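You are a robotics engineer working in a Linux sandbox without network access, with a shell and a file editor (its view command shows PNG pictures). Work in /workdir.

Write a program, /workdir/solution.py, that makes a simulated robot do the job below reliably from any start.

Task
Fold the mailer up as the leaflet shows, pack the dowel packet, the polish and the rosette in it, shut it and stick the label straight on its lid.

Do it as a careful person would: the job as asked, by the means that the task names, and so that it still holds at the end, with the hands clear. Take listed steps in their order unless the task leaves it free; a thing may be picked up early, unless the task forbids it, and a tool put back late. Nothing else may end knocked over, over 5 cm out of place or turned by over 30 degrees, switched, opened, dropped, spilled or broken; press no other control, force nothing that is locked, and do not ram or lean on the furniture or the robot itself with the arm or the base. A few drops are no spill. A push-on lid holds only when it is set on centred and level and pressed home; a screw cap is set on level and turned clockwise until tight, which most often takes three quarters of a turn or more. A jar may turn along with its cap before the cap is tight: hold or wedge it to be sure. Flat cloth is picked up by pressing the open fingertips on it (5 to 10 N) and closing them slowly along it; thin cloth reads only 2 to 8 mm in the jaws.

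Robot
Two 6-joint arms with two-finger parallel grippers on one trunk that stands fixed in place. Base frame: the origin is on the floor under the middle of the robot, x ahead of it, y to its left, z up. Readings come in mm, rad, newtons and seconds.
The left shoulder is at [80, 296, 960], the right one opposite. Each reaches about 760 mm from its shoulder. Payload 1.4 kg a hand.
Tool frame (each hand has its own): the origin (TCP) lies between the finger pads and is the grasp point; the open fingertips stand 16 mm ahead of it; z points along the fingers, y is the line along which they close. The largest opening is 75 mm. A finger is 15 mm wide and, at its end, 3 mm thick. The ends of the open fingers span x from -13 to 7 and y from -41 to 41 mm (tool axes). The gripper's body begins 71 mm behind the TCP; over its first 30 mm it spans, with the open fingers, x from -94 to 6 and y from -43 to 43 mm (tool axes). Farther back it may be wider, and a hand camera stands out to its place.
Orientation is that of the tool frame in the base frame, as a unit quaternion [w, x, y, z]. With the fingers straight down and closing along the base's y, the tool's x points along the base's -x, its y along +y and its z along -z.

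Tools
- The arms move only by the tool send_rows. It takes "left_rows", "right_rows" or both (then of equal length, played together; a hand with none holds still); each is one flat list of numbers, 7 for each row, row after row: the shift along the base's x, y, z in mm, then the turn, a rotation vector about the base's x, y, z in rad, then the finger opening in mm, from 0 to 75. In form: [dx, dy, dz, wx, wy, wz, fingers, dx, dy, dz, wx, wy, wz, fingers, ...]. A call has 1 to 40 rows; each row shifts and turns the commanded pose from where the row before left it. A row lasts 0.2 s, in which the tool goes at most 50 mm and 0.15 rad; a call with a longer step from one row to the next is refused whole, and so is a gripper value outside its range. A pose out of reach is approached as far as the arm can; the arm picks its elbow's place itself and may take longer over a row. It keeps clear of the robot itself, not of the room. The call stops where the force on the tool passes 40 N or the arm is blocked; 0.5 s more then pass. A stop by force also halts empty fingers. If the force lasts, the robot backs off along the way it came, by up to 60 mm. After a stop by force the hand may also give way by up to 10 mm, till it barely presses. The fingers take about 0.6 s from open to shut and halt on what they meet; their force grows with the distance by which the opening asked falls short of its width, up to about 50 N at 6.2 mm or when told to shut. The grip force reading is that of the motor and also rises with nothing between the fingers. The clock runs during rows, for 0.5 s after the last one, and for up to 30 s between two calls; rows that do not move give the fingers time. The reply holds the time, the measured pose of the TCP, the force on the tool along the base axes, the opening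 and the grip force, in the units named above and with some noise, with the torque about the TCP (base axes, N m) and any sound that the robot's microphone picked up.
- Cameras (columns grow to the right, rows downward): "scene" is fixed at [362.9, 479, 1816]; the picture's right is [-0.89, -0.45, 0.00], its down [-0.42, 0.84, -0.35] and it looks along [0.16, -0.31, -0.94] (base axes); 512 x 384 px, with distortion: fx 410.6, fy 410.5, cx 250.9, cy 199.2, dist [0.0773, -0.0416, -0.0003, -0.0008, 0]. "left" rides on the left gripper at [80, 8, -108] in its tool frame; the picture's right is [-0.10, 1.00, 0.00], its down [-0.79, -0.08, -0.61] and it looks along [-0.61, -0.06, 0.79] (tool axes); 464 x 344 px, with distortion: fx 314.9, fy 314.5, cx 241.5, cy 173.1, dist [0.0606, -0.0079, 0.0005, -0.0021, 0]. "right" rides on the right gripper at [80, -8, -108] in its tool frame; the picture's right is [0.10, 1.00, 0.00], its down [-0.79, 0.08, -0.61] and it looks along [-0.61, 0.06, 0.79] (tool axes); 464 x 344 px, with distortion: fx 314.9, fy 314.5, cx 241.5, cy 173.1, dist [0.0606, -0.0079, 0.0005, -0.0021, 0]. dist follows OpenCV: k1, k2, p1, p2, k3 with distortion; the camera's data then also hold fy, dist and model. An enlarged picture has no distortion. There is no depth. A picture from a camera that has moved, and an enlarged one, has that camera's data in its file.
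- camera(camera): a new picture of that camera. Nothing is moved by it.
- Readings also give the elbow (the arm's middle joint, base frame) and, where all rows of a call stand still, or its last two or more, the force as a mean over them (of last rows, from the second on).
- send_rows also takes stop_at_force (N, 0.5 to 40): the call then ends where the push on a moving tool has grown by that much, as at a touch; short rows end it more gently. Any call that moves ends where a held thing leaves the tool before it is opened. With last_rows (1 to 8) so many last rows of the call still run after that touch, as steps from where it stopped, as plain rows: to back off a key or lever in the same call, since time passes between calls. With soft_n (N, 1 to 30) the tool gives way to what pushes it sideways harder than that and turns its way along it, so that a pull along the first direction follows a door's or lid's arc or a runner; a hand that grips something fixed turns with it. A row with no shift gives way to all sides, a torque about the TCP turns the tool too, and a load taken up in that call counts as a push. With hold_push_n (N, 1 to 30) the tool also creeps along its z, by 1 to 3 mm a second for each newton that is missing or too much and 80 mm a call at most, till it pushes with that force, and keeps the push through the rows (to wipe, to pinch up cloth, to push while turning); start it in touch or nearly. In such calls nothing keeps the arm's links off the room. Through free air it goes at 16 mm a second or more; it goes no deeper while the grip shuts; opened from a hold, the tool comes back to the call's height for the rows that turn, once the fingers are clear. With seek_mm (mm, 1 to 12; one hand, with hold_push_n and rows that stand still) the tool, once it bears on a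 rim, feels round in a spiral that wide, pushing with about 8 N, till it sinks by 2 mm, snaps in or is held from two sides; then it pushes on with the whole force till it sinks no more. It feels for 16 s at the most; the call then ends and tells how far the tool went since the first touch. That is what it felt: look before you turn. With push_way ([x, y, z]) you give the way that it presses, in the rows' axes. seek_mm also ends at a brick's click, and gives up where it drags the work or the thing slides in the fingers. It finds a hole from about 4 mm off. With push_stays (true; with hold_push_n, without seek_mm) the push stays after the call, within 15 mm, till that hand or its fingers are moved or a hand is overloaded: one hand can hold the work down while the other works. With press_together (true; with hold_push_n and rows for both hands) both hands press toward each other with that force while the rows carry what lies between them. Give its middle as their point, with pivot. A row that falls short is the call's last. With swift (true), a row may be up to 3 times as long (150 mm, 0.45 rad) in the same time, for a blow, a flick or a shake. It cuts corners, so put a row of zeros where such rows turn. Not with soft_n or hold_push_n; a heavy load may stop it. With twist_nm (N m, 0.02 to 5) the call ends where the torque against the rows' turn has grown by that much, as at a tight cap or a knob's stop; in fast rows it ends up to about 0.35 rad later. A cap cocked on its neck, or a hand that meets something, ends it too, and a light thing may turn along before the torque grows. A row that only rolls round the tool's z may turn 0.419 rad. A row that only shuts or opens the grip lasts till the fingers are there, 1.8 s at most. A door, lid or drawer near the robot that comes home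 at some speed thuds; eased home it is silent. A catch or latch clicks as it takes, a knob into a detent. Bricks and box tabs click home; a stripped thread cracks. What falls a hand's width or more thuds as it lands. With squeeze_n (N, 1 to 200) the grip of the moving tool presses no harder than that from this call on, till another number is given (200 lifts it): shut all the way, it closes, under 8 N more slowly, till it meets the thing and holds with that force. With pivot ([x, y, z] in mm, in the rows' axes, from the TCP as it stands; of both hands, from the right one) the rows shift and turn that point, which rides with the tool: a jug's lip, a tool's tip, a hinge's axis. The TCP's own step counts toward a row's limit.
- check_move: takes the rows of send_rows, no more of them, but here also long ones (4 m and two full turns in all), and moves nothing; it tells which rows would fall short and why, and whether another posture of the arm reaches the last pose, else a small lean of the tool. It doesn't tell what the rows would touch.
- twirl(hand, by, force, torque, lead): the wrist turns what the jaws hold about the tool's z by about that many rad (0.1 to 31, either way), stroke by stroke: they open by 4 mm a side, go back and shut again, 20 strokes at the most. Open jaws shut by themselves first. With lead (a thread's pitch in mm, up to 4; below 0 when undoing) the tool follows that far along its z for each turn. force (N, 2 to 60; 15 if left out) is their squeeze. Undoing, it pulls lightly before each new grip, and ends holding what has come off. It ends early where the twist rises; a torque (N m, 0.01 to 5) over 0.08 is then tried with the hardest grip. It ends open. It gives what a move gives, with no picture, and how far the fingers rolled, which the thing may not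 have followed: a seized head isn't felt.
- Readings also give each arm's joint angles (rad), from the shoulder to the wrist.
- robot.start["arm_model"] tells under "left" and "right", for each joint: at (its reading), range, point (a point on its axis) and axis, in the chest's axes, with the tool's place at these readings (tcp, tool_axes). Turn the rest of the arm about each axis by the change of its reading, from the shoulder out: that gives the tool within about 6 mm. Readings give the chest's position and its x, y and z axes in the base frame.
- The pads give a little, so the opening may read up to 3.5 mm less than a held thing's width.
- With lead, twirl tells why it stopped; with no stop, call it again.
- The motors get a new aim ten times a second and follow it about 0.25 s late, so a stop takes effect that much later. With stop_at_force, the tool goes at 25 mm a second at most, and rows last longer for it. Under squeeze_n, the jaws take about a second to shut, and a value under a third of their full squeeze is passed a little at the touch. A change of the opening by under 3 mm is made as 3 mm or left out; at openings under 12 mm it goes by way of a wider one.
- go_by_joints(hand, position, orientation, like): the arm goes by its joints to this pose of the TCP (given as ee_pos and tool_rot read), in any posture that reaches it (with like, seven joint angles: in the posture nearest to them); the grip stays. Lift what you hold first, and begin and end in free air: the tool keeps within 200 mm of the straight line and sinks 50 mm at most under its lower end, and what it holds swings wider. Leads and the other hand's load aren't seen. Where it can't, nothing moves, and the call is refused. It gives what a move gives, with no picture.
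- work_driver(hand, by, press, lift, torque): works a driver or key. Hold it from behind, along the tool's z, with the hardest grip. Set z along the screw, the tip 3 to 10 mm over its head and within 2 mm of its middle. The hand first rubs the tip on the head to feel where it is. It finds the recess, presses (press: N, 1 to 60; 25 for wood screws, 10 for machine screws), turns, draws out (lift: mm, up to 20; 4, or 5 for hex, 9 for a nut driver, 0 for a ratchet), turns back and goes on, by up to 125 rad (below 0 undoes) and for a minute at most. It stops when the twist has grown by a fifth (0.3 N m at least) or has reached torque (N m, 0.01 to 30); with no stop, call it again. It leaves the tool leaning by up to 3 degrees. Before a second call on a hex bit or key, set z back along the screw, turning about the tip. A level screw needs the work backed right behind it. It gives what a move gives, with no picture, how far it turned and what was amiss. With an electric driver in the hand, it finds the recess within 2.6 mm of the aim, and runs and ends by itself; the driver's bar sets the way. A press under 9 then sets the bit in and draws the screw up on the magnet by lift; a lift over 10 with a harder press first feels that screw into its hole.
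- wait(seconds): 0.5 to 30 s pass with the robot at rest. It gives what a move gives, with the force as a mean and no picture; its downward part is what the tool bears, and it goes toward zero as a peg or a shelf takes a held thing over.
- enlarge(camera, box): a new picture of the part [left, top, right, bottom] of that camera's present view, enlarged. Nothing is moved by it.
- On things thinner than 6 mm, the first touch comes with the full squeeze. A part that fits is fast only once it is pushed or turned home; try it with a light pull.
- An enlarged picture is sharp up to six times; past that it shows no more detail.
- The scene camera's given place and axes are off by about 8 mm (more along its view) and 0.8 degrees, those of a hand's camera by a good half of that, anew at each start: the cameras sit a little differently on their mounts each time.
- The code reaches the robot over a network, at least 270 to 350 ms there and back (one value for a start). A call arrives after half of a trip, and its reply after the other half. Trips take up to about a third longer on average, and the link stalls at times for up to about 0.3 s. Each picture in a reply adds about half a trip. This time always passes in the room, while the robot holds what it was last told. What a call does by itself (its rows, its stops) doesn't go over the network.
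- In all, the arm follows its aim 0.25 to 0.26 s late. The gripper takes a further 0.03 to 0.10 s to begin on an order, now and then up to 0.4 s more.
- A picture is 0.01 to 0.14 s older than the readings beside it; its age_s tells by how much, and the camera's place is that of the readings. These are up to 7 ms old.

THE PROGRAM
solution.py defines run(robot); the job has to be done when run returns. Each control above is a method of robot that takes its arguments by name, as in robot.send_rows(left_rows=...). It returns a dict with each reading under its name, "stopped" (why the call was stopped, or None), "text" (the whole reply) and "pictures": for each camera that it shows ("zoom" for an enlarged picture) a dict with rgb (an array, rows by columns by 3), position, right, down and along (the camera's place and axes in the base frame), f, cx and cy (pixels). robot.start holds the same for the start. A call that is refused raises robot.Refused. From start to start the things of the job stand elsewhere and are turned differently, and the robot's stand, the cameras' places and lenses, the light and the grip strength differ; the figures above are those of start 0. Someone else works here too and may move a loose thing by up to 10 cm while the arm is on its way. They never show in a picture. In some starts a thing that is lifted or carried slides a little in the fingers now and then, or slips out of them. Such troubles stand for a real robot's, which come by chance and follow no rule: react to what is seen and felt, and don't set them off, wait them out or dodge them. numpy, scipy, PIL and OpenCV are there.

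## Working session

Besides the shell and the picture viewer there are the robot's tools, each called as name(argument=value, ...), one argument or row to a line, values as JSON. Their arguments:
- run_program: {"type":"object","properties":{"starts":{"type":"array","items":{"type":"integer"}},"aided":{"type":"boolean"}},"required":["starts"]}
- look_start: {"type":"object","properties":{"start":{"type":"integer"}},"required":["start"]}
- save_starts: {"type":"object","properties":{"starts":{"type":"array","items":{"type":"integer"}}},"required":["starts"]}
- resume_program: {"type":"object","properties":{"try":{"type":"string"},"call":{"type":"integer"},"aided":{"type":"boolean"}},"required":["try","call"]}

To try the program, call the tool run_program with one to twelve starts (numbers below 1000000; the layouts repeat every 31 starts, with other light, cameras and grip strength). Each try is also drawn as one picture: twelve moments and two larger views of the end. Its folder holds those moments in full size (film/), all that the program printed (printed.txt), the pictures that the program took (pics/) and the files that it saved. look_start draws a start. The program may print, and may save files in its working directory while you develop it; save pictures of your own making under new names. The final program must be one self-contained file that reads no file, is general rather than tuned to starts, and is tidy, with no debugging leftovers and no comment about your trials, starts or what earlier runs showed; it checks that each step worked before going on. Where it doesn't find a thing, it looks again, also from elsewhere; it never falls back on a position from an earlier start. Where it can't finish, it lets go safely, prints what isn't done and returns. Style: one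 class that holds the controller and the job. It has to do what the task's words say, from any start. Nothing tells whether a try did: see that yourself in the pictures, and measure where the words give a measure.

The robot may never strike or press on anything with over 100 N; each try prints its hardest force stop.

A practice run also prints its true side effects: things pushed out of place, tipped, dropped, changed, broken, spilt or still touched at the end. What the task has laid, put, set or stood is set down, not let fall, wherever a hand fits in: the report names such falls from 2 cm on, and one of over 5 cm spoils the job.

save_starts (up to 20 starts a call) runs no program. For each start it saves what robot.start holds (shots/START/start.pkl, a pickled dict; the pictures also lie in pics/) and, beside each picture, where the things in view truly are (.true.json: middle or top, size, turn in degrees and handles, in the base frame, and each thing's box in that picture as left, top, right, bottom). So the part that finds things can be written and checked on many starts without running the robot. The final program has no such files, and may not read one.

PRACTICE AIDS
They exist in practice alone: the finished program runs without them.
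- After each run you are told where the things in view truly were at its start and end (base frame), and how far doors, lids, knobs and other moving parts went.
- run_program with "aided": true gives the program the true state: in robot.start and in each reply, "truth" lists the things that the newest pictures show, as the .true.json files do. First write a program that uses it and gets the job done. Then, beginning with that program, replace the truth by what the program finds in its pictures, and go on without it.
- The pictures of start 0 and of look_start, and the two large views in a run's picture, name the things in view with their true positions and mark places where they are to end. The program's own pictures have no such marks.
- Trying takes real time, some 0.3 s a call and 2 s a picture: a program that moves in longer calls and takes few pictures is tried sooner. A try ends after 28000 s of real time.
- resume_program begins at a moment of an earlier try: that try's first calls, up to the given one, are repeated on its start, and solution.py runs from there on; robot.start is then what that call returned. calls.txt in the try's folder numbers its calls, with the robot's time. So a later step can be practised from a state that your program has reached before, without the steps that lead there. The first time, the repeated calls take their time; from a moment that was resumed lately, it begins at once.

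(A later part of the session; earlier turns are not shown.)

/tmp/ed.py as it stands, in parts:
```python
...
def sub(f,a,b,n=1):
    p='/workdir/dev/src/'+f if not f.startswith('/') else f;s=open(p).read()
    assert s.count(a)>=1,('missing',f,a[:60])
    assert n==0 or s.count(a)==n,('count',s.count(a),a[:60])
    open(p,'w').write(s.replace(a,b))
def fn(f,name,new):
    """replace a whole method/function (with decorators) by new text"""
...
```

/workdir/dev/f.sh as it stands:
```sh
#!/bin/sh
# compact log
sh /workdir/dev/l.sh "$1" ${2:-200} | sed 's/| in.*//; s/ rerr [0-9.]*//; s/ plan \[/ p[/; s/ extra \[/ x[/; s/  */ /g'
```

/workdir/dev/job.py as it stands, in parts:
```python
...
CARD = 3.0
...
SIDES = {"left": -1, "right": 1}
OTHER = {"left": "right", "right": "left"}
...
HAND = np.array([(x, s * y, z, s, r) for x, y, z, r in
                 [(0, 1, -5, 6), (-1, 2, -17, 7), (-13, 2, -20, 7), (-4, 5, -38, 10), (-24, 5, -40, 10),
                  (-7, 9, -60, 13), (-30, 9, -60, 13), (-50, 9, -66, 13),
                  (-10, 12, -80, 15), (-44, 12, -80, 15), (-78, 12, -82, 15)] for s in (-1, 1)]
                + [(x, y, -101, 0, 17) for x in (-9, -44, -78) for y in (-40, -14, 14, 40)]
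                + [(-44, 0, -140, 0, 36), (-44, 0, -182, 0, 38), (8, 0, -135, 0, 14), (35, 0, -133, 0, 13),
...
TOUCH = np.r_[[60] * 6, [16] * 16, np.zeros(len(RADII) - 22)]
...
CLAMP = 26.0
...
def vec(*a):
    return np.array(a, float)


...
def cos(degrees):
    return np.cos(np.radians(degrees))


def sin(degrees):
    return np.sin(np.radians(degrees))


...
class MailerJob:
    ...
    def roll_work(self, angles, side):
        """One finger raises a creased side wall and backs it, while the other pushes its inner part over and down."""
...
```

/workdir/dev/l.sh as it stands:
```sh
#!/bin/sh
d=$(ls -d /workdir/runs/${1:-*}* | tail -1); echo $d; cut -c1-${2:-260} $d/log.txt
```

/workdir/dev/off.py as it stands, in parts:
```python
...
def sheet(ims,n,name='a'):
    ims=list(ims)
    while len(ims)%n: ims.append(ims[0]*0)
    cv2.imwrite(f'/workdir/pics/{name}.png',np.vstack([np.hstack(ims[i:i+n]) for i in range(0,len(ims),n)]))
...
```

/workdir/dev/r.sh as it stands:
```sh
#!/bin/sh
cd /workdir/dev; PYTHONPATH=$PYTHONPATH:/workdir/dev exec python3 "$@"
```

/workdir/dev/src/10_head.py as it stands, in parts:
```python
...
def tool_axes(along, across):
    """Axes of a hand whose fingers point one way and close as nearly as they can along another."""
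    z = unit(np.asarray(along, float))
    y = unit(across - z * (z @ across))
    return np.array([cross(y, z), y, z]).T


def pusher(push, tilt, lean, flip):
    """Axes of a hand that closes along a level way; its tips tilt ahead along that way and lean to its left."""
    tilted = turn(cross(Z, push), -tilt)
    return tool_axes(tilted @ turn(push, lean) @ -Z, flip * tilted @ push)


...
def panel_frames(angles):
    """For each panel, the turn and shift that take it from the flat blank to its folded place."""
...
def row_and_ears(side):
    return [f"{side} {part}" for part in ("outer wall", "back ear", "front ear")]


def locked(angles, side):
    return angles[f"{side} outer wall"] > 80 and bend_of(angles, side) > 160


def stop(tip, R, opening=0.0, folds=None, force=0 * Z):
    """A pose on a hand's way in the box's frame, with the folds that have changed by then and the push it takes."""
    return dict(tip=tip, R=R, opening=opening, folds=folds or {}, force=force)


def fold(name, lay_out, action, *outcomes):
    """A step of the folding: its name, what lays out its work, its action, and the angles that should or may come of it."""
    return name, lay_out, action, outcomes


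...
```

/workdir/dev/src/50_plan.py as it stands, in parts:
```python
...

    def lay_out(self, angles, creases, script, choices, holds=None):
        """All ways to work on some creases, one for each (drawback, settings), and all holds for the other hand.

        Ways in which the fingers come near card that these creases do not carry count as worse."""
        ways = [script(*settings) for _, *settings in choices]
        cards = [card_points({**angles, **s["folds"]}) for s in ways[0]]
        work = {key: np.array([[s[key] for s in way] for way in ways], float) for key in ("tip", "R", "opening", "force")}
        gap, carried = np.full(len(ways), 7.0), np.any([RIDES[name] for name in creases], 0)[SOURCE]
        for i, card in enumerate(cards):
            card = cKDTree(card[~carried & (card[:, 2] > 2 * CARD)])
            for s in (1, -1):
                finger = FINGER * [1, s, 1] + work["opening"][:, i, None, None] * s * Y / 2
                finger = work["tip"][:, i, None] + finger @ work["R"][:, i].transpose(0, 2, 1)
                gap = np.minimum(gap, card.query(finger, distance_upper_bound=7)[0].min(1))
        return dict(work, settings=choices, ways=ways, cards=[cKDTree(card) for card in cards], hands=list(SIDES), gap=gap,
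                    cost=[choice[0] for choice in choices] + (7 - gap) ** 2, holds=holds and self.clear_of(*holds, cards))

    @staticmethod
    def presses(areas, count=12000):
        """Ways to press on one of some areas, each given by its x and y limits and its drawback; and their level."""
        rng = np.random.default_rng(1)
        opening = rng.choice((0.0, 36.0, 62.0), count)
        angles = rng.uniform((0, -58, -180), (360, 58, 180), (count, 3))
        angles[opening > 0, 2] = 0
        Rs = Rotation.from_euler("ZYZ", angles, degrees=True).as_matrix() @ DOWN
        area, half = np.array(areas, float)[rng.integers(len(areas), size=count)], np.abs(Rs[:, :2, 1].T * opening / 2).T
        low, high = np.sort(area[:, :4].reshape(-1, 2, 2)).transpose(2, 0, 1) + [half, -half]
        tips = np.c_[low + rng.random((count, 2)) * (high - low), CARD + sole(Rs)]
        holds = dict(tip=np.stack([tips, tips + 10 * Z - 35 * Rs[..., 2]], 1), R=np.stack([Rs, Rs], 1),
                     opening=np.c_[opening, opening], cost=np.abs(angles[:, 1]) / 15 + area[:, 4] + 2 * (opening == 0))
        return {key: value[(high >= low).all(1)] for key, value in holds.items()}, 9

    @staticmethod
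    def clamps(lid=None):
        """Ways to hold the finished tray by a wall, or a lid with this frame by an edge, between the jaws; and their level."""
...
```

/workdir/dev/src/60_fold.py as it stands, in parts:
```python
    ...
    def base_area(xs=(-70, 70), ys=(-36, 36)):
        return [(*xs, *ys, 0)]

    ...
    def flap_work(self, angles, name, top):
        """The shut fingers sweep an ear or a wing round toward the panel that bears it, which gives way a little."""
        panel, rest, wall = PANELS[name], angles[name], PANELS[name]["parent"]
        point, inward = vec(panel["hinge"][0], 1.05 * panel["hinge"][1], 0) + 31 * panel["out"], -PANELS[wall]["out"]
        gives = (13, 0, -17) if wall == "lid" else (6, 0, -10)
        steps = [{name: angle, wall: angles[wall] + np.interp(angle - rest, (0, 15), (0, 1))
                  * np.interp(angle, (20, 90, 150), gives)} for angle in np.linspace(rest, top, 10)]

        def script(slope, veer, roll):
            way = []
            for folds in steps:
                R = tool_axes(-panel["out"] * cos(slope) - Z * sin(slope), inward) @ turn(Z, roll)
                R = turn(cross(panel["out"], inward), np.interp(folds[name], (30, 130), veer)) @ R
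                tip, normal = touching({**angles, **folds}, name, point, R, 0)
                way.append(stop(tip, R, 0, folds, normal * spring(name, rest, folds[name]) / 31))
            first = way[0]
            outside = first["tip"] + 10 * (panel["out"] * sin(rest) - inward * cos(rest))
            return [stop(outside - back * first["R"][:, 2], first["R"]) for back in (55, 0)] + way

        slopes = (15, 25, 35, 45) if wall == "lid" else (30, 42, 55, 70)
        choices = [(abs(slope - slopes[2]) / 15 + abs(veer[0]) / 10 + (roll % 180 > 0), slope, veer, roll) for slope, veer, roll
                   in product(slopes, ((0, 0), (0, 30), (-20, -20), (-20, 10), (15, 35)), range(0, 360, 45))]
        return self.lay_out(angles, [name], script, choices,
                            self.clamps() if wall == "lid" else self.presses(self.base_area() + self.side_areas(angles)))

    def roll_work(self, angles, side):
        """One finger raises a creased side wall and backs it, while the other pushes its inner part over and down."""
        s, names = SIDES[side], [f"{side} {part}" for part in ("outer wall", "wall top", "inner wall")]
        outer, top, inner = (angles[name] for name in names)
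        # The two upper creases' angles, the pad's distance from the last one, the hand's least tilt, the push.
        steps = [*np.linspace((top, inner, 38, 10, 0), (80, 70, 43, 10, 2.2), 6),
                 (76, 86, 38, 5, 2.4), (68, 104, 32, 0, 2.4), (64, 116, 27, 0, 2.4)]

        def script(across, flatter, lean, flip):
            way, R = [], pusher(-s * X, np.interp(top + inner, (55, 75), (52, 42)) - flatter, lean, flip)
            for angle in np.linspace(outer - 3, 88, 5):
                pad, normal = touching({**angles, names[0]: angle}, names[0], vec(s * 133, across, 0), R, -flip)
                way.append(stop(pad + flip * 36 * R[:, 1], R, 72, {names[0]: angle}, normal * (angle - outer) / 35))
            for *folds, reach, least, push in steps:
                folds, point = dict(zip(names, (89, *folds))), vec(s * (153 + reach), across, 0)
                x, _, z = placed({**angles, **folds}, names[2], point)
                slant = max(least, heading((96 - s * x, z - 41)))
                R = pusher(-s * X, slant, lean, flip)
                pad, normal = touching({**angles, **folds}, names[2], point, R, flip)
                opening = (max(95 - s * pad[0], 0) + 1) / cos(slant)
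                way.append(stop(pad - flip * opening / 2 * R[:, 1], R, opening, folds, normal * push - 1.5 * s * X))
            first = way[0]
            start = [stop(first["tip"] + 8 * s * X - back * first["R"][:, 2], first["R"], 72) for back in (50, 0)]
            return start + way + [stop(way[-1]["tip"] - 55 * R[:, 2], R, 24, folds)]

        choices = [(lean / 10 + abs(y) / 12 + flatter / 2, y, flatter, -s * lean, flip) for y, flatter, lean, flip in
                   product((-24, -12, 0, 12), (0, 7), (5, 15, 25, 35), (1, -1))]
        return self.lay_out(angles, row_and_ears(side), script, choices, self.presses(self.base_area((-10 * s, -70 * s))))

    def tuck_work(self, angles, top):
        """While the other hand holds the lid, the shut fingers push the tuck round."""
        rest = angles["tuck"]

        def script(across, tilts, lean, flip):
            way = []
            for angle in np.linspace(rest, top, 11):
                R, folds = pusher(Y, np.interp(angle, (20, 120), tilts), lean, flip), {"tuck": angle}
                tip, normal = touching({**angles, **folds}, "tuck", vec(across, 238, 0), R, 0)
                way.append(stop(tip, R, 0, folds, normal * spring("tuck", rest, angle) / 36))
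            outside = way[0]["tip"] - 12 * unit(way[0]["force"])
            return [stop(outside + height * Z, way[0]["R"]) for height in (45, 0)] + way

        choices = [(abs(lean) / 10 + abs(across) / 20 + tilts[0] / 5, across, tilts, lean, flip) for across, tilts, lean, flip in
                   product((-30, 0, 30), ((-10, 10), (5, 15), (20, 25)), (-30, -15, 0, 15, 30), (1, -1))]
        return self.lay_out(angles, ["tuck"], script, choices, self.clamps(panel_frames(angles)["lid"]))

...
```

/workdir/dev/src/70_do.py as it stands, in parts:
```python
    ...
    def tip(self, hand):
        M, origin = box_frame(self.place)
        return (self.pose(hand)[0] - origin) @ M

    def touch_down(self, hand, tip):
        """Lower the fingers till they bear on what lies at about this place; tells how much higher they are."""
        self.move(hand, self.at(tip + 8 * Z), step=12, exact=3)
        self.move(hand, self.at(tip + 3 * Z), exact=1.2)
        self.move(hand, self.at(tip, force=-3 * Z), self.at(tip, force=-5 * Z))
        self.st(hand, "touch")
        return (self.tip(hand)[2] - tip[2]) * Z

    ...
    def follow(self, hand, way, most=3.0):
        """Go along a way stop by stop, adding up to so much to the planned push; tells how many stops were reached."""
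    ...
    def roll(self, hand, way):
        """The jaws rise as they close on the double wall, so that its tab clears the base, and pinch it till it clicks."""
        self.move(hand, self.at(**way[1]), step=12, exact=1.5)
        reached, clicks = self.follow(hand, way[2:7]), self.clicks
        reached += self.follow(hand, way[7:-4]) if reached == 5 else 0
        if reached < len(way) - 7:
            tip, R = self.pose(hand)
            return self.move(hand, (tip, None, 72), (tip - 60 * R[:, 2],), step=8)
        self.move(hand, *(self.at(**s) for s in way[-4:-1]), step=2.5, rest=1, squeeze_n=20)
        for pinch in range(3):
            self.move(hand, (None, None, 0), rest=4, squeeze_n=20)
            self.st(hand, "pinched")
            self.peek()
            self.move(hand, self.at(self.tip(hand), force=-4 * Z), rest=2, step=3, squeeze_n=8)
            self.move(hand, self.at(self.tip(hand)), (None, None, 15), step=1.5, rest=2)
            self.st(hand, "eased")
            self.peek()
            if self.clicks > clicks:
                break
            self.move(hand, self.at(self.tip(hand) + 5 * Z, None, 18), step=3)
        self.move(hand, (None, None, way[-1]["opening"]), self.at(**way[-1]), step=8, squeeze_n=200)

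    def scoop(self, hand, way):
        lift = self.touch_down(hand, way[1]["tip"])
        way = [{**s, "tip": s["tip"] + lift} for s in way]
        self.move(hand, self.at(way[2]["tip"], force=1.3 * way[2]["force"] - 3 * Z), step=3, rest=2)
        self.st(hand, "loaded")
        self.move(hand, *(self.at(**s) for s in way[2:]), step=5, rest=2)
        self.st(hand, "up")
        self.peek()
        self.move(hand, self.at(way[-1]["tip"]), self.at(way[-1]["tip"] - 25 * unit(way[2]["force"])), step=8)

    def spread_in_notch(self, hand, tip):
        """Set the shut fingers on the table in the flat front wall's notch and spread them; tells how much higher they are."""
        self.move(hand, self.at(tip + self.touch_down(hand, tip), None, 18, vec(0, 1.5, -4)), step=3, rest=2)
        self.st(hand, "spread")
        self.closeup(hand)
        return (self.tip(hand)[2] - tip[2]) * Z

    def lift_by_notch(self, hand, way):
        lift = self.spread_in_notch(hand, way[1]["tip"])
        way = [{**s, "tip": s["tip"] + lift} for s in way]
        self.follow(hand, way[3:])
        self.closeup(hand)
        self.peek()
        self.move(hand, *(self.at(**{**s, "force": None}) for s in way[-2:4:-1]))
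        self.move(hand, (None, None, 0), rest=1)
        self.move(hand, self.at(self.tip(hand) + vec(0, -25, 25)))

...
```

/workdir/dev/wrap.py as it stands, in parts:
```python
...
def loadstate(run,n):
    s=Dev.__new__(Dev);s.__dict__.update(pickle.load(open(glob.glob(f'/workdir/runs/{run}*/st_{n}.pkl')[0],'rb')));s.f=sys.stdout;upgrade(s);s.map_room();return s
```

```bash
cd /workdir/dev; cat > /tmp/e.py <<'EOF'
from ed import *
f='50_plan.py'
sub(f,'def lay_out(self, angles, creases, script, choices, holds=None):','def lay_out(self, angles, creases, script, choices, *holds):')
sub(f,'''        return dict(work, settings=choices, ways=ways, cards=[cKDTree(card) for card in cards], hands=list(SIDES), gap=gap,
                    cost=[choice[0] for choice in choices] + (7 - gap) ** 2, holds=holds and self.clear_of(*holds, cards))''',
'''        return dict(work, settings=choices, ways=ways, cards=[cKDTree(card) for card in cards], hands=list(SIDES), gap=gap,
                    cost=[choice[0] for choice in choices] + (7 - gap) ** 2, holds=holds and self.clear_of(holds, cards))''')
fn(f,'clamps','''
    @staticmethod
    def clamps(sides=(), front=False, lid=None):
        """Ways to hold finished walls, or a lid with this frame by an edge, between the jaws; and their level."""
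        if lid:
            found = [(lid[0] @ vec(s * 66, y, CARD / 2) + lid[1], -85 * R[:, 2], R, abs(slope - 35) / 10 + (165 - y) / 10)
                     for s, y, slope, flip in product((1, -1), (145, 155, 165), range(15, 60, 10), (1, -1))
                     for R in [lid[0] @ tool_axes(vec(-s * cos(slope), -sin(slope), 0), flip * Z)]]
        else:
            spots = [(vec(SIDES[side] * 89.7, y, 40), X) for side, y in product(sides, (-28, -12))]
            spots += [(vec(x, -51.6, 40), Y) for x in (-50, -28, 28, 50) if front]
            found = [(tip, 25 * (Z - R[:, 2]), R, abs(lean) / 20) for (tip, across), lean, flip in
                     product(spots, range(-50, 51, 10), (1, -1)) for R in [pusher(across, 0, lean, flip)]]
        tips, backs, Rs, costs = (np.array(part) for part in zip(*found))
        return dict(tip=np.stack([tips, tips + backs], 1), R=np.stack([Rs, Rs], 1), opening=np.full((len(tips), 2), CLAMP),
                    cost=costs), 300 if lid else 60
''')
fn(f,'clear_of','''
    @staticmethod
    def clear_of(kinds, cards):
        """Those of some kinds of holds that keep clear of the card as it moves, and of all of it above their level."""
        swept, clear = cKDTree(np.unique(np.concatenate(cards).round(), axis=0)), []
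        moving = [card[np.abs(card - cards[0]).max(1) > 1] for card in cards]
        for holds, level in kinds:
            local = HAND[:, :3] + np.multiply.outer(holds["opening"][:, 0] / 2, HAND[:, 3])[..., None] * Y
            balls = holds["tip"][:, :, None] + (local @ holds["R"][:, 0].transpose(0, 2, 1))[:, None]
            gap = swept.query(balls, distance_upper_bound=80)[0] - CARD / 2 + TOUCH[:len(HAND)] - HAND[:, 4]
            avoided = cKDTree(np.concatenate(moving + [cards[0][cards[0][:, 2] > level]]))
            fingers = avoided.query(balls[:, :, :22], distance_upper_bound=40)[0] - HAND[:22, 4]
            k = np.flatnonzero((gap.min((1, 2)) > 4) & (fingers.min((1, 2)) > 5))[:700]
            clear.append({key: value[k] for key, value in holds.items()})
        return dict({key: np.concatenate([holds[key] for holds in clear]) for key in clear[0]}, cards=[swept, swept])
''')
f='60_fold.py'
sub(f,'self.clamps() if wall','self.clamps(SIDES, True) if wall')
sub(f,'self.clamps(panel_frames(angles)["lid"])','self.clamps(lid=panel_frames(angles)["lid"])')
sub(f,'''                   product((-24, -12, 0, 12), (0, 7), (5, 15, 25, 35), (1, -1))]
        return self.lay_out(angles, row_and_ears(side), script, choices, self.presses(self.base_area((-10 * s, -70 * s))))''',
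'''                   product((-24, -12, 0, 12), (0, 7), (5, 15, 25, 35), (1, -1))]
        return self.lay_out(angles, row_and_ears(side), script, choices, self.presses(self.base_area((-10 * s, -70 * s))),
                            *[self.clamps([OTHER[side]])] * int(locked(angles, OTHER[side])))''')
EOF
./r.sh /tmp/e.py; sh build.sh; ./r.sh dry.py 069:886 2>&1 | cut -c1-150 | head -3
```

```text
069:886     fold roll the right outer wall 3.8
    plan right (4.5, -12, 0, -35, 1) 3.8 [-89.7, -28.0, 40.0] [0.0, 0.5, -0.9] [-1.0, 0.0, 0.0] 26.0 0.0
  rtrow:r 4 <futt>    pack dowel packet None
```

resume_program(
  try="069_start20",
  call=886,
  aided=true,
)

```text
start 20: the program ran to its end; ended at 2794 s after 92 calls; force stops 0; side effects: none; picture: runs/073_start20/film.png
truly, at the start (base frame, mm): mailer middle [453.0, 93.0, 741.0], turned -108.0 degrees; dowel packet middle [427.0, -198.0, 750.0], turned 113.0 degrees; mailer inside top [456.0, 92.0, 743.0], turned -108.0 degrees; polish middle [323.0, -365.0, 749.0], turned -75.0 degrees; rosette middle [418.0, -281.0, 749.0], turned 3.0 degrees; label middle [587.0, -159.0, 815.0], turned -59.0 degrees; mailer right front ear middle [346.0, 10.0, 741.0], turned to -0.0 degrees (shut 90.0, open 0.0); mailer front wall middle [378.0, 117.0, 741.0], turned to 0.0 degrees (shut 90.0, open 0.0); mailer right outer wall middle [416.0, -21.0, 741.0], turned to -0.0 degrees (shut 90.0, open 0.0); mailer right wall top middle [407.0, -49.0, 741.0], turned to -0.0 degrees (shut 90.0, open 0.0); mailer right inner wall middle [398.0, -77.0, 741.0], turned to 0.0 degrees (shut 90.0, open 0.0); mailer left front ear middle [413.0, 224.0, 741.0], turned to -0.0 degrees (shut 90.0, open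 0.0); mailer right back ear middle [492.0, -37.0, 741.0], turned to 0.0 degrees (shut 90.0, open 0.0); mailer back wall middle [527.0, 70.0, 741.0], turned to -0.0 degrees (shut 90.0, open 0.0); mailer left outer wall middle [489.0, 208.0, 741.0], turned to -0.0 degrees (shut 90.0, open 0.0); label feeder middle [624.0, -137.0, 777.0], turned -59.0 degrees
truly, at the end (base frame, mm): mailer middle [462.0, 135.0, 741.0], turned -109.0 degrees; dowel packet middle [427.0, -198.0, 750.0], turned 113.0 degrees; mailer inside top [466.0, 134.0, 743.0], turned -109.0 degrees; polish middle [323.0, -365.0, 749.0], turned -75.0 degrees; rosette middle [418.0, -281.0, 749.0], turned 3.0 degrees; label middle [587.0, -159.0, 815.0], turned -59.0 degrees; hinge packet middle [455.0, 485.0, 749.0], turned -98.0 degrees; glide packet middle [500.0, 390.0, 750.0], turned -86.0 degrees
truly, parts that move: mailer right front ear turns from 90 (shut) to 0 (open) degrees: -0 at the start, -0 to 94.1 on the way, 88.8 at the end; mailer front wall turns from 90 (shut) to 0 (open) degrees: 0 at the start, 0 to 88.7 on the way, 88.7 at the end; mailer right outer wall turns from 90 (shut) to 0 (open) degrees: -0 at the start, -0 to 90.4 on the way, 51.5 at the end; mailer right wall top turns from 90 (shut) to 0 (open) degrees: -0 at the start, -0 to 82.7 on the way, 40.8 at the end; mailer right inner wall turns from 90 (shut) to 0 (open) degrees: 0 at the start, 0 to 110.5 on the way, 64.2 at the end; mailer left front ear turns from 90 (shut) to 0 (open) degrees: -0 at the start, -0 to 90 on the way, 89.4 at the end; mailer right back ear turns from 90 (shut) to 0 (open) degrees: 0 at the start, 0 to 91.8 on the way, 89.5 at the end; mailer back wall turns from 90 (shut) to 0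 (open) degrees: -0 at the start, -0 to 88.7 on the way, 88.7 at the end
```

```bash
cd /workdir/dev; sh f.sh 073 | cut -c1-210 | tail -120
```

```text
/workdir/runs/073_start20
[886] fold roll the right outer wall 3.8
[886] plan right (4.5, -12, 0, -35, 1) 3.8 [-89.7, -28.0, 40.0] [0.0, 0.5, -0.9] [-1.0, 0.0, 0.0] 26.0 0.0
[888] refine left [0.2, -1.3, -2.4] 104.6 191
[891] hold l tipM [-90.4, -28.1, 40.0] err [-0.7, -0.1, 0.0] F [-0.6, -1.7, 0.8] g 8.7
[894] refine right [-0.4, -1.5, 0.4] 90.2 209
[896] [25] p[ 0. -0. -0.1] x[0. 0. 0.] r tipM [107.0, -12.3, 38.1] err [0.3, -0.3, -0.8] F [0.4, -0.1, 0.7] g 71.9
[897] rfe=94 row=30 rwt=58 riw=4 lfe=89 rbe=80 low=89 lwt=87 liw=93 lbe=89 
[898] [41] p[-0.2 0. 0.3] x[ 0.1 -0. 0.2] r tipM [99.8, -11.8, 47.8] err [0.0, 0.2, -3.9] F [0.6, -1.0, -0.5] g 71.9
[899] rfe=94 row=38 rwt=58 riw=4 lfe=89 rbe=82 low=89 lwt=87 liw=93 lbe=89 
[900] [57] p[-0.7 0. 0.4] x[ 1.6 -0.8 1.7] r tipM [93.4, -11.7, 56.1] err [1.3, 0.3, -3.2] F [1.4, 0.5, -1.7] g 72.2
[901] rfe=94 row=50 rwt=58 riw=4 lfe=89 rbe=84 low=90 lwt=87 liw=93 lbe=89 
[902] [72] p[-1.2 0. 0.4] x[ 1.9 -1. 2.1] r tipM [84.6, -11.6, 62.5] err [1.0, 0.4, -1.7] F [1.6, 0.7, -2.6] g 72.2
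[903] rfe=94 row=66 rwt=58 riw=4 lfe=90 rbe=86 low=90 lwt=87 liw=93 lbe=90 
[904] [88] p[-1.7 0. 0.1] x[ 1.8 -1. 2.1] r tipM [76.2, -11.8, 65.9] err [2.3, 0.2, -1.2] F [3.8, 0.8, 0.5] g 72.2
[905] rfe=94 row=79 rwt=58 riw=4 lfe=90 rbe=88 low=90 lwt=88 liw=92 lbe=90 
[906] [89, 64, 3] p[-1.5 0. -0. ] x[0. 0. 0.] r tipM [88.4, -10.7, 51.8] err [12.6, 1.3, -10.1] F [2.9, 0.6, -0.3] g 55.8
[907] rfe=94 row=54 rwt=39 riw=75 lfe=90 rbe=88 low=90 lwt=88 liw=91 lbe=90 
[908] STOPPED stopped in row 1 (right hand): the held thing left the tool; the commanded pose is now the measured one
[908] [89, 64, 3] p[-1.5 0. -0. ] x[-1.5 0. -0.1] r tipM [84.1, -10.9, 55.0] err [0.0, 0.0, 0.0] F [2.1, 0.7, -1.3] g 51.5
[909] rfe=94 row=69 rwt=37 riw=62 lfe=90 rbe=88 low=90 lwt=88 liw=92 lbe=90 
[914] MARK done t 2648.7
[916] match 1 82.0 316.3 []
[916] seen [456.5, 134.5, -110.1] fw=87 bw=90 l=9 lfe=89 rfe=97 lbe=89 rbe=78 low=89 row=42 lwt=86 rwt=74 liw=92 riw=17 | true (([460.0, 138.0, 743.0], -109.0), ([456.0, 139.0, 741.0], -109.0)) 1.7
[916] MARK roll the right outer wall t 2654.9
[916] fold roll the right outer wall 8.0
[916] plan right (4.5, -12, 0, -35, 1) 8.0 [-89.7, -28.0, 40.0] [0.0, 0.5, -0.9] [-1.0, 0.0, 0.0] 26.0 0.0
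[918] refine left [1.0, -1.3, -2.7] 121.1 190
[923] hold l tipM [-88.9, -30.2, 38.4] err [0.8, -2.2, -1.6] F [-0.2, -2.4, -0.1] g 8.7
[926] refine right [-1.0, -3.0, -0.5] 99.7 224
[929] [39] p[ 0.1 -0. -0.1] x[0. 0. 0.] r tipM [101.2, -11.6, 47.8] err [1.4, 0.4, 0.2] F [2.1, -1.0, 1.1] g 71.6
[930] rfe=94 row=41 rwt=38 riw=54 lfe=89 rbe=88 low=89 lwt=88 liw=92 lbe=89 
[931] [51] p[-0.2 0. 0.2] x[-0.6 0.2 -0.5] r tipM [93.3, -11.3, 53.4] err [0.5, 0.7, -2.1] F [-0.1, -0.1, -1.8] g 71.6
[932] rfe=94 row=48 rwt=38 riw=54 lfe=89 rbe=88 low=89 lwt=88 liw=92 lbe=89 
[933] [63] p[-0.6 0. 0.3] x[ 0.1 -0.2 0.3] r tipM [88.2, -11.8, 56.8] err [1.7, 0.2, -3.2] F [0.7, 0.9, -1.3] g 71.6
[934] rfe=94 row=55 rwt=38 riw=54 lfe=89 rbe=88 low=89 lwt=88 liw=92 lbe=89 
[935] [76] p[-0.9 0. 0.2] x[ 0.5 -0.6 1. ] r tipM [81.4, -11.5, 61.5] err [1.8, 0.5, -1.8] F [1.4, 0.3, -2.1] g 71.6
[936] rfe=94 row=65 rwt=38 riw=54 lfe=89 rbe=88 low=90 lwt=88 liw=92 lbe=89 
[937] [88] p[-1.3 0. 0. ] x[ 0.4 -0.7 1.1] r tipM [74.3, -11.7, 65.2] err [2.4, 0.3, -0.0] F [2.8, 0.3, -0.6] g 71.6
[938] rfe=94 row=76 rwt=38 riw=54 lfe=90 rbe=88 low=90 lwt=88 liw=91 lbe=90 
[939] [89, 74, 17] p[-1.5 0. -0. ] x[0. 0. 0.] r tipM [69.6, -9.5, 56.2] err [-3.2, 2.5, 3.1] F [4.0, -0.2, 0.6] g 49.3
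[940] rfe=94 row=85 rwt=41 riw=54 lfe=89 rbe=91 low=90 lwt=88 liw=92 lbe=89 
[941] [89, 75, 28] p[-1.4 0. -0.4] x[ 0.2 -0.3 -0.1] r tipM [68.5, -10.8, 51.5] err [-3.7, 1.2, 2.6] F [3.1, 0.4, 0.3] g 49.0
[942] rfe=94 row=83 rwt=48 riw=60 lfe=89 rbe=91 low=90 lwt=88 liw=92 lbe=89 
[943] [89, 77, 38] p[-1.1 0. -0.8] x[ 0.5 -0.4 -0.2] r tipM [71.6, -12.6, 43.1] err [-1.0, -0.6, 2.7] F [0.3, 0.4, 0.6] g 49.0
[944] rfe=94 row=78 rwt=54 riw=67 lfe=89 rbe=91 low=90 lwt=88 liw=92 lbe=89 
[945] [89, 78, 49] p[-0.7 0. -1.1] x[ 0.3 -0.1 -0.9] r tipM [69.7, -12.9, 34.3] err [-4.2, -0.9, 2.4] F [0.9, -0.2, 3.1] g 45.3
[946] rfe=93 row=81 rwt=49 riw=79 lfe=89 rbe=91 low=90 lwt=88 liw=92 lbe=89 
[947] [89, 79, 59] p[-0.2 0. -1.2] x[ 0.6 0.1 -1.1] r tipM [77.2, -12.6, 20.8] err [1.1, -0.6, -3.3] F [-1.2, -0.0, 2.6] g 40.6
[948] rfe=89 row=86 rwt=63 riw=86 lfe=89 rbe=89 low=90 lwt=88 liw=92 lbe=89 
[949] [89, 80, 70] p[ 0.4 0. -1.1] x[ 0.8 -0.1 -0.4] r tipM [82.9, -12.8, 13.9] err [3.6, -0.8, -3.8] F [-1.6, 1.1, 2.1] g 33.8
[950] rfe=89 row=88 rwt=72 riw=89 lfe=89 rbe=89 low=89 lwt=88 liw=92 lbe=89 
[951] [89, 80, 70] p[ 0.4 0. -1.1] x[ 0.7 -0.2 0.2] r tipM [84.5, -14.0, 11.7] err [5.2, -2.0, -6.0] F [-1.6, 0.4, 1.2] g 33.8
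[952] rfe=89 row=88 rwt=72 riw=90 lfe=89 rbe=89 low=89 lwt=88 liw=92 lbe=89 
[954] pinched r tipM [92.8, -11.6, 25.6] err [1.9, 0.5, -5.2] F [-0.0, -0.2, -0.1] g 8.7
[955] peek rfe=89 row=89 rwt=70 riw=109 lfe=89 rbe=89 low=89 lwt=88 liw=91 lbe=89 
[957] eased r tipM [88.5, -14.1, 19.2] err [-2.0, 0.6, 0.8] F [2.0, -0.2, -0.3] g 15.8
[958] peek rfe=89 row=89 rwt=70 riw=107 lfe=89 rbe=89 low=89 lwt=88 liw=92 lbe=89 
[960] pinched r tipM [88.9, -13.4, 24.8] err [0.4, 0.6, 0.6] F [-1.3, 0.5, -0.1] g 8.7
[961] peek rfe=89 row=90 rwt=70 riw=110 lfe=89 rbe=89 low=89 lwt=88 liw=92 lbe=89 
[963] eased r tipM [87.2, -12.6, 24.4] err [-2.5, 1.8, 1.2] F [-1.6, 0.1, -0.2] g 13.3
[964] peek rfe=89 row=89 rwt=70 riw=103 lfe=89 rbe=89 low=89 lwt=88 liw=92 lbe=89 
[966] pinched r tipM [89.2, -11.7, 29.0] err [2.1, 0.9, -0.4] F [-1.4, -0.1, 0.3] g 9.0
[967] peek rfe=89 row=90 rwt=69 riw=110 lfe=90 rbe=89 low=90 lwt=88 liw=91 lbe=90 
[969] eased r tipM [85.8, -12.7, 23.9] err [-3.1, 0.2, -0.6] F [0.8, 0.8, 2.2] g 15.5
[970] peek rfe=89 row=89 rwt=68 riw=102 lfe=89 rbe=89 low=89 lwt=88 liw=92 lbe=89 
[976] MARK done t 2787.0
[978] match 1 79.9 294.5 []
[978] seen [462.5, 130.3, -110.0] fw=87 bw=91 l=9 lfe=89 rfe=100 lbe=89 rbe=78 low=89 row=53 lwt=86 rwt=75 liw=92 riw=20 | true (([466.0, 134.0, 743.0], -109.0), ([462.0, 135.0, 741.0], -109.0)) 0.9
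[978] MARK roll the right outer wall t 2793.3
[978] fold roll the right outer wall 11.0
[978] Traceback (most recent call last):
 File "/workdir/dev/wrap.py", line 82, in go_on
 s.persist(step);s.mark('STEP '+name)
 ~~~~~~~~~^^^^^^
 File "/workdir/dev/job.py", line 2411, in persist
 if not step():
 ~~~~^^
 File "/workdir/dev/job.py", line 2280, in fold_once
 self.begin(name)
 ~~~~~~~~~~^^^^^^
 File "/workdir/dev/wrap.py", line 87, in begin
 if s.tries[name]>getattr(s,'most',9): raise TimeoutError('tries '+name)
 ^^^^^^^^^^^^^^^^^^^^^^^^^^^^^^^^^
TimeoutError: tries roll the right outer wall
```

```bash
cd /workdir/dev; cat > /tmp/x.py <<'EOF'
from off import *
ims=[]
for n in (903,905,907,909,938,940,948,955):
    im=cv2.imread(f'/workdir/runs/073_start20/p{n:04d}s.png');im=cv2.resize(im[60:300,140:460],None,fx=1.5,fy=1.5,interpolation=cv2.INTER_CUBIC)
    cv2.putText(im,str(n),(5,20),0,.7,(0,255,255),2);ims.append(im)
sheet(ims,4)
b=loadstate('069',886);w=b.roll_work(b.angles,'right');i=[c[1:] for c in w['settings']].index((-12,0,-35,1))
for s in w['ways'][i]:
    y=s['R'][:,1]*s['opening']/2;print(s['tip'].round(1),round(s['opening'],1),'in',(s['tip']+y).round(1),'out',(s['tip']-y).round(1),[round(a) for a in s['folds'].values()],s['R'][:,2].round(2))
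EOF
./r.sh /tmp/x.py; sed -n '904,909p' ../runs/073_start20/calls.txt
```

```text
[144.2 -40.7  67.4] 72 in [119.2 -40.7  93.3] out [169.2 -40.7  41.5] [] [-0.59  0.57 -0.57]
[114.7 -12.   38.9] 72 in [ 89.7 -12.   64.8] out [139.7 -12.   13. ] [] [-0.59  0.57 -0.57]
[106.7 -12.   38.9] 72 in [ 81.7 -12.   64.8] out [131.7 -12.   13. ] [25] [-0.59  0.57 -0.57]
[ 99.8 -12.   51.7] 72 in [ 74.8 -12.   77.6] out [124.8 -12.   25.8] [41] [-0.59  0.57 -0.57]
[ 92.1 -12.   59.3] 72 in [ 67.1 -12.   85.2] out [117.1 -12.   33.4] [57] [-0.59  0.57 -0.57]
[ 83.6 -12.   64.3] 72 in [ 58.5 -12.   90.2] out [108.6 -12.   38.4] [72] [-0.59  0.57 -0.57]
[ 73.9 -12.   67. ] 72 in [ 48.9 -12.   92.9] out [ 98.9 -12.   41.1] [88] [-0.59  0.57 -0.57]
[ 75.8 -12.   61.9] 51.7 in [ 55.5 -12.   77.9] out [ 96.  -12.   45.8] [89, 64, 3] [-0.51  0.57 -0.64]
[ 73.  -12.   56.3] 51.3 in [ 49.9 -12.   67.5] out [ 96. -12.  45.] [89, 67, 16] [-0.36  0.57 -0.74]
[ 71.7 -12.   50.1] 49.8 in [ 47.4 -12.   55.7] out [ 96.  -12.   44.5] [89, 70, 30] [-0.18  0.57 -0.8 ]
[ 72.3 -12.   38.9] 48.1 in [ 48.6 -12.   43.1] out [ 96.  -12.   34.7] [89, 74, 43] [-0.14  0.57 -0.81]
[ 74.9 -12.   27.2] 42.8 in [ 53.8 -12.   30.9] out [ 96.  -12.   23.5] [89, 77, 57] [-0.14  0.57 -0.81]
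[ 79.4 -12.   17.7] 33.8 in [ 62.7 -12.   20.6] out [ 96.  -12.   14.7] [89, 80, 70] [-0.14  0.57 -0.81]
[ 84.4 -12.   20.3] 23.3 in [ 72.8 -12.   21.3] out [ 96.  -12.   19.3] [89, 76, 86] [-0.07  0.57 -0.82]
[ 88.3 -12.   26.1] 15.4 in [ 80.6 -12.   26.1] out [ 96.  -12.   26.1] [89, 68, 104] [ 0.    0.57 -0.82]
[ 90.9 -12.   30.8] 10.1 in [ 85.9 -12.   30.8] out [ 96.  -12.   30.8] [89, 64, 116] [ 0.    0.57 -0.82]
[ 90.9 -43.5  75.9] 24 in [ 78.9 -43.5  75.9] out [102.9 -43.5  75.9] [89, 64, 116] [ 0.    0.57 -0.82]
904 2625.7 s send_rows
905 2626.1 s enlarge
906 2628.2 s send_rows
907 2628.5 s enlarge
908 2629.4 s send_rows
909 2629.7 s enlarge
```

View /workdir/pics/a.png

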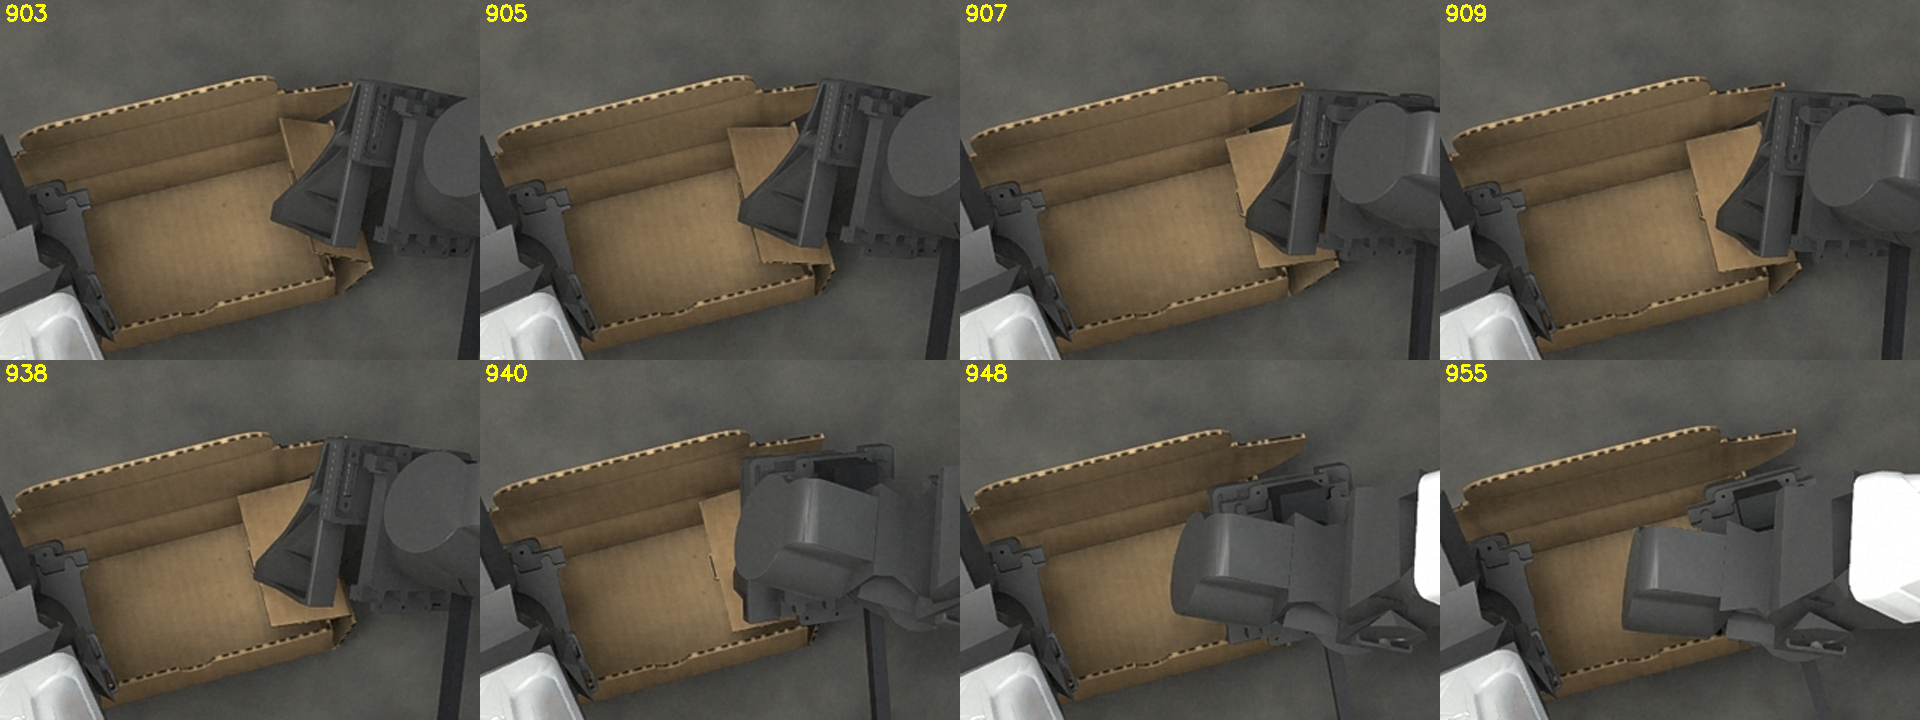

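```bash
cd /workdir/dev; cat > /tmp/e.py <<'EOF'
from ed import *
f='60_fold.py'
sub(f,'''            way, R = [], pusher(-s * X, np.interp(top + inner, (55, 75), (52, 42)) - flatter, lean, flip)
            for angle in np.linspace(outer - 3, 88, 5):
''','''            way, steep = [], np.interp(top + inner, (55, 80), (60, 50)) - flatter
            for angle in np.linspace(outer - 3, 89, 5):
                R = pusher(-s * X, np.interp(angle, (40, 80), (45, steep)), lean, flip)
''')
sub(f,'way.append(stop(pad + flip * 36 * R[:, 1], R, 72,','way.append(stop(pad + flip * 37 * R[:, 1], R, 74,')
sub(f,'first["R"], 72) for back in (50, 0)]','first["R"], 74) for back in (50, 0)]')
sub(f,'(0, 7), (5, 15, 25, 35)','(0, 5), (5, 15, 25, 35)')
sub(f,'normal * push - 1.5 * s * X','normal * push - 2 * s * X')
f='70_do.py'
sub(f,'''        reached, clicks = self.follow(hand, way[2:7]), self.clicks
        reached += self.follow(hand, way[7:-4]) if reached == 5 else 0
''','''        inward, clicks = np.sign(way[6]["force"]) * X, self.clicks
        reached = self.follow(hand, way[2:6] + shifted(way[6:7], 6 * inward))
        way = shifted(way, np.clip((self.tip(hand) - way[6]["tip"]) @ inward - 1, -2, 5) * inward)
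        reached += self.follow(hand, way[7:-4]) if reached == 5 else 0
''')
sub(f,'(tip, None, 72), (tip - 60','(tip, None, 74), (tip - 60')
sub(f,'''        lift = self.touch_down(hand, way[1]["tip"])
        way = [{**s, "tip": s["tip"] + lift} for s in way]
''','''        way = shifted(way, self.touch_down(hand, way[1]["tip"]))
''')
sub(f,'''        lift = self.spread_in_notch(hand, way[1]["tip"])
        way = [{**s, "tip": s["tip"] + lift} for s in way]
''','''        way = shifted(way, self.spread_in_notch(hand, way[1]["tip"]))
''')
sub('10_head.py','''def fold(''','''def shifted(way, shift):
    return [{**s, "tip": s["tip"] + shift} for s in way]


def fold(''')
EOF
./r.sh /tmp/e.py; sh build.sh; ./r.sh dry.py 069:886 2>&1 | cut -c1-150 | head -3
```

```text
069:886     fold roll the right outer wall 4.6
    plan right (4.5, -12, 0, -35, 1) 4.6 [-89.7, -28.0, 40.0] [0.0, 0.5, -0.9] [-1.0, 0.0, 0.0] 26.0 0.0
  rtrow:r 5 <futt>    pack dowel packet None
```

resume_program(
  try="069_start20",
  call=886,
  aided=true,
)

```text
start 20: the program ran to its end; ended at 2882 s after 108 calls; force stops 0; side effects: sp dowels broken; picture: runs/074_start20/film.png
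truly, at the start (base frame, mm): mailer middle [453.0, 93.0, 741.0], turned -108.0 degrees; dowel packet middle [427.0, -198.0, 750.0], turned 113.0 degrees; mailer inside top [456.0, 92.0, 743.0], turned -108.0 degrees; polish middle [323.0, -365.0, 749.0], turned -75.0 degrees; rosette middle [418.0, -281.0, 749.0], turned 3.0 degrees; label middle [587.0, -159.0, 815.0], turned -59.0 degrees; mailer right front ear middle [346.0, 10.0, 741.0], turned to -0.0 degrees (shut 90.0, open 0.0); mailer front wall middle [378.0, 117.0, 741.0], turned to 0.0 degrees (shut 90.0, open 0.0); mailer right outer wall middle [416.0, -21.0, 741.0], turned to -0.0 degrees (shut 90.0, open 0.0); mailer right wall top middle [407.0, -49.0, 741.0], turned to -0.0 degrees (shut 90.0, open 0.0); mailer right inner wall middle [398.0, -77.0, 741.0], turned to 0.0 degrees (shut 90.0, open 0.0); mailer left front ear middle [413.0, 224.0, 741.0], turned to -0.0 degrees (shut 90.0, open 0.0); mailer right back ear middle [492.0, -37.0, 741.0], turned to 0.0 degrees (shut 90.0, open 0.0); mailer back wall middle [527.0, 70.0, 741.0], turned to -0.0 degrees (shut 90.0, open 0.0); mailer left outer wall middle [489.0, 208.0, 741.0], turned to -0.0 degrees (shut 90.0, open 0.0); label feeder middle [624.0, -137.0, 777.0], turned -59.0 degrees
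truly, at the end (base frame, mm): mailer middle [428.0, 104.0, 741.0], turned -110.0 degrees; dowel packet middle [416.0, 104.0, 753.0], turned 70.0 degrees; mailer inside top [432.0, 103.0, 743.0], turned -110.0 degrees; polish middle [323.0, -365.0, 749.0], turned -75.0 degrees; rosette middle [418.0, -281.0, 749.0], turned 3.0 degrees; label middle [587.0, -159.0, 815.0], turned -59.0 degrees; hinge packet middle [455.0, 485.0, 749.0], turned -98.0 degrees; glide packet middle [500.0, 390.0, 750.0], turned -86.0 degrees; mailer right lid wing middle [435.0, -6.0, 845.0], turned to -0.0 degrees (shut 90.0, open 0.0)
truly, parts that move: mailer right front ear turns from 90 (shut) to 0 (open) degrees: -0 at the start, -0 to 94.1 on the way, 89.4 at the end; mailer front wall turns from 90 (shut) to 0 (open) degrees: 0 at the start, 0 to 89.7 on the way, 89.7 at the end; mailer right outer wall turns from 90 (shut) to 0 (open) degrees: -0 at the start, -0 to 90.4 on the way, 89.5 at the end; mailer right wall top turns from 90 (shut) to 0 (open) degrees: -0 at the start, -0 to 98.6 on the way, 81.5 at the end; mailer right inner wall turns from 90 (shut) to 0 (open) degrees: 0 at the start, 0 to 109.8 on the way, 97.6 at the end; mailer left front ear turns from 90 (shut) to 0 (open) degrees: -0 at the start, -0 to 90 on the way, 89.4 at the end; mailer right back ear turns from 90 (shut) to 0 (open) degrees: 0 at the start, 0 to 90.1 on the way, 89.4 at the end; mailer back wall turns from 90 (shut) to 0 (open) degrees: -0 at the start, -0 to 89.5 on the way, 89.5 at the end
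```

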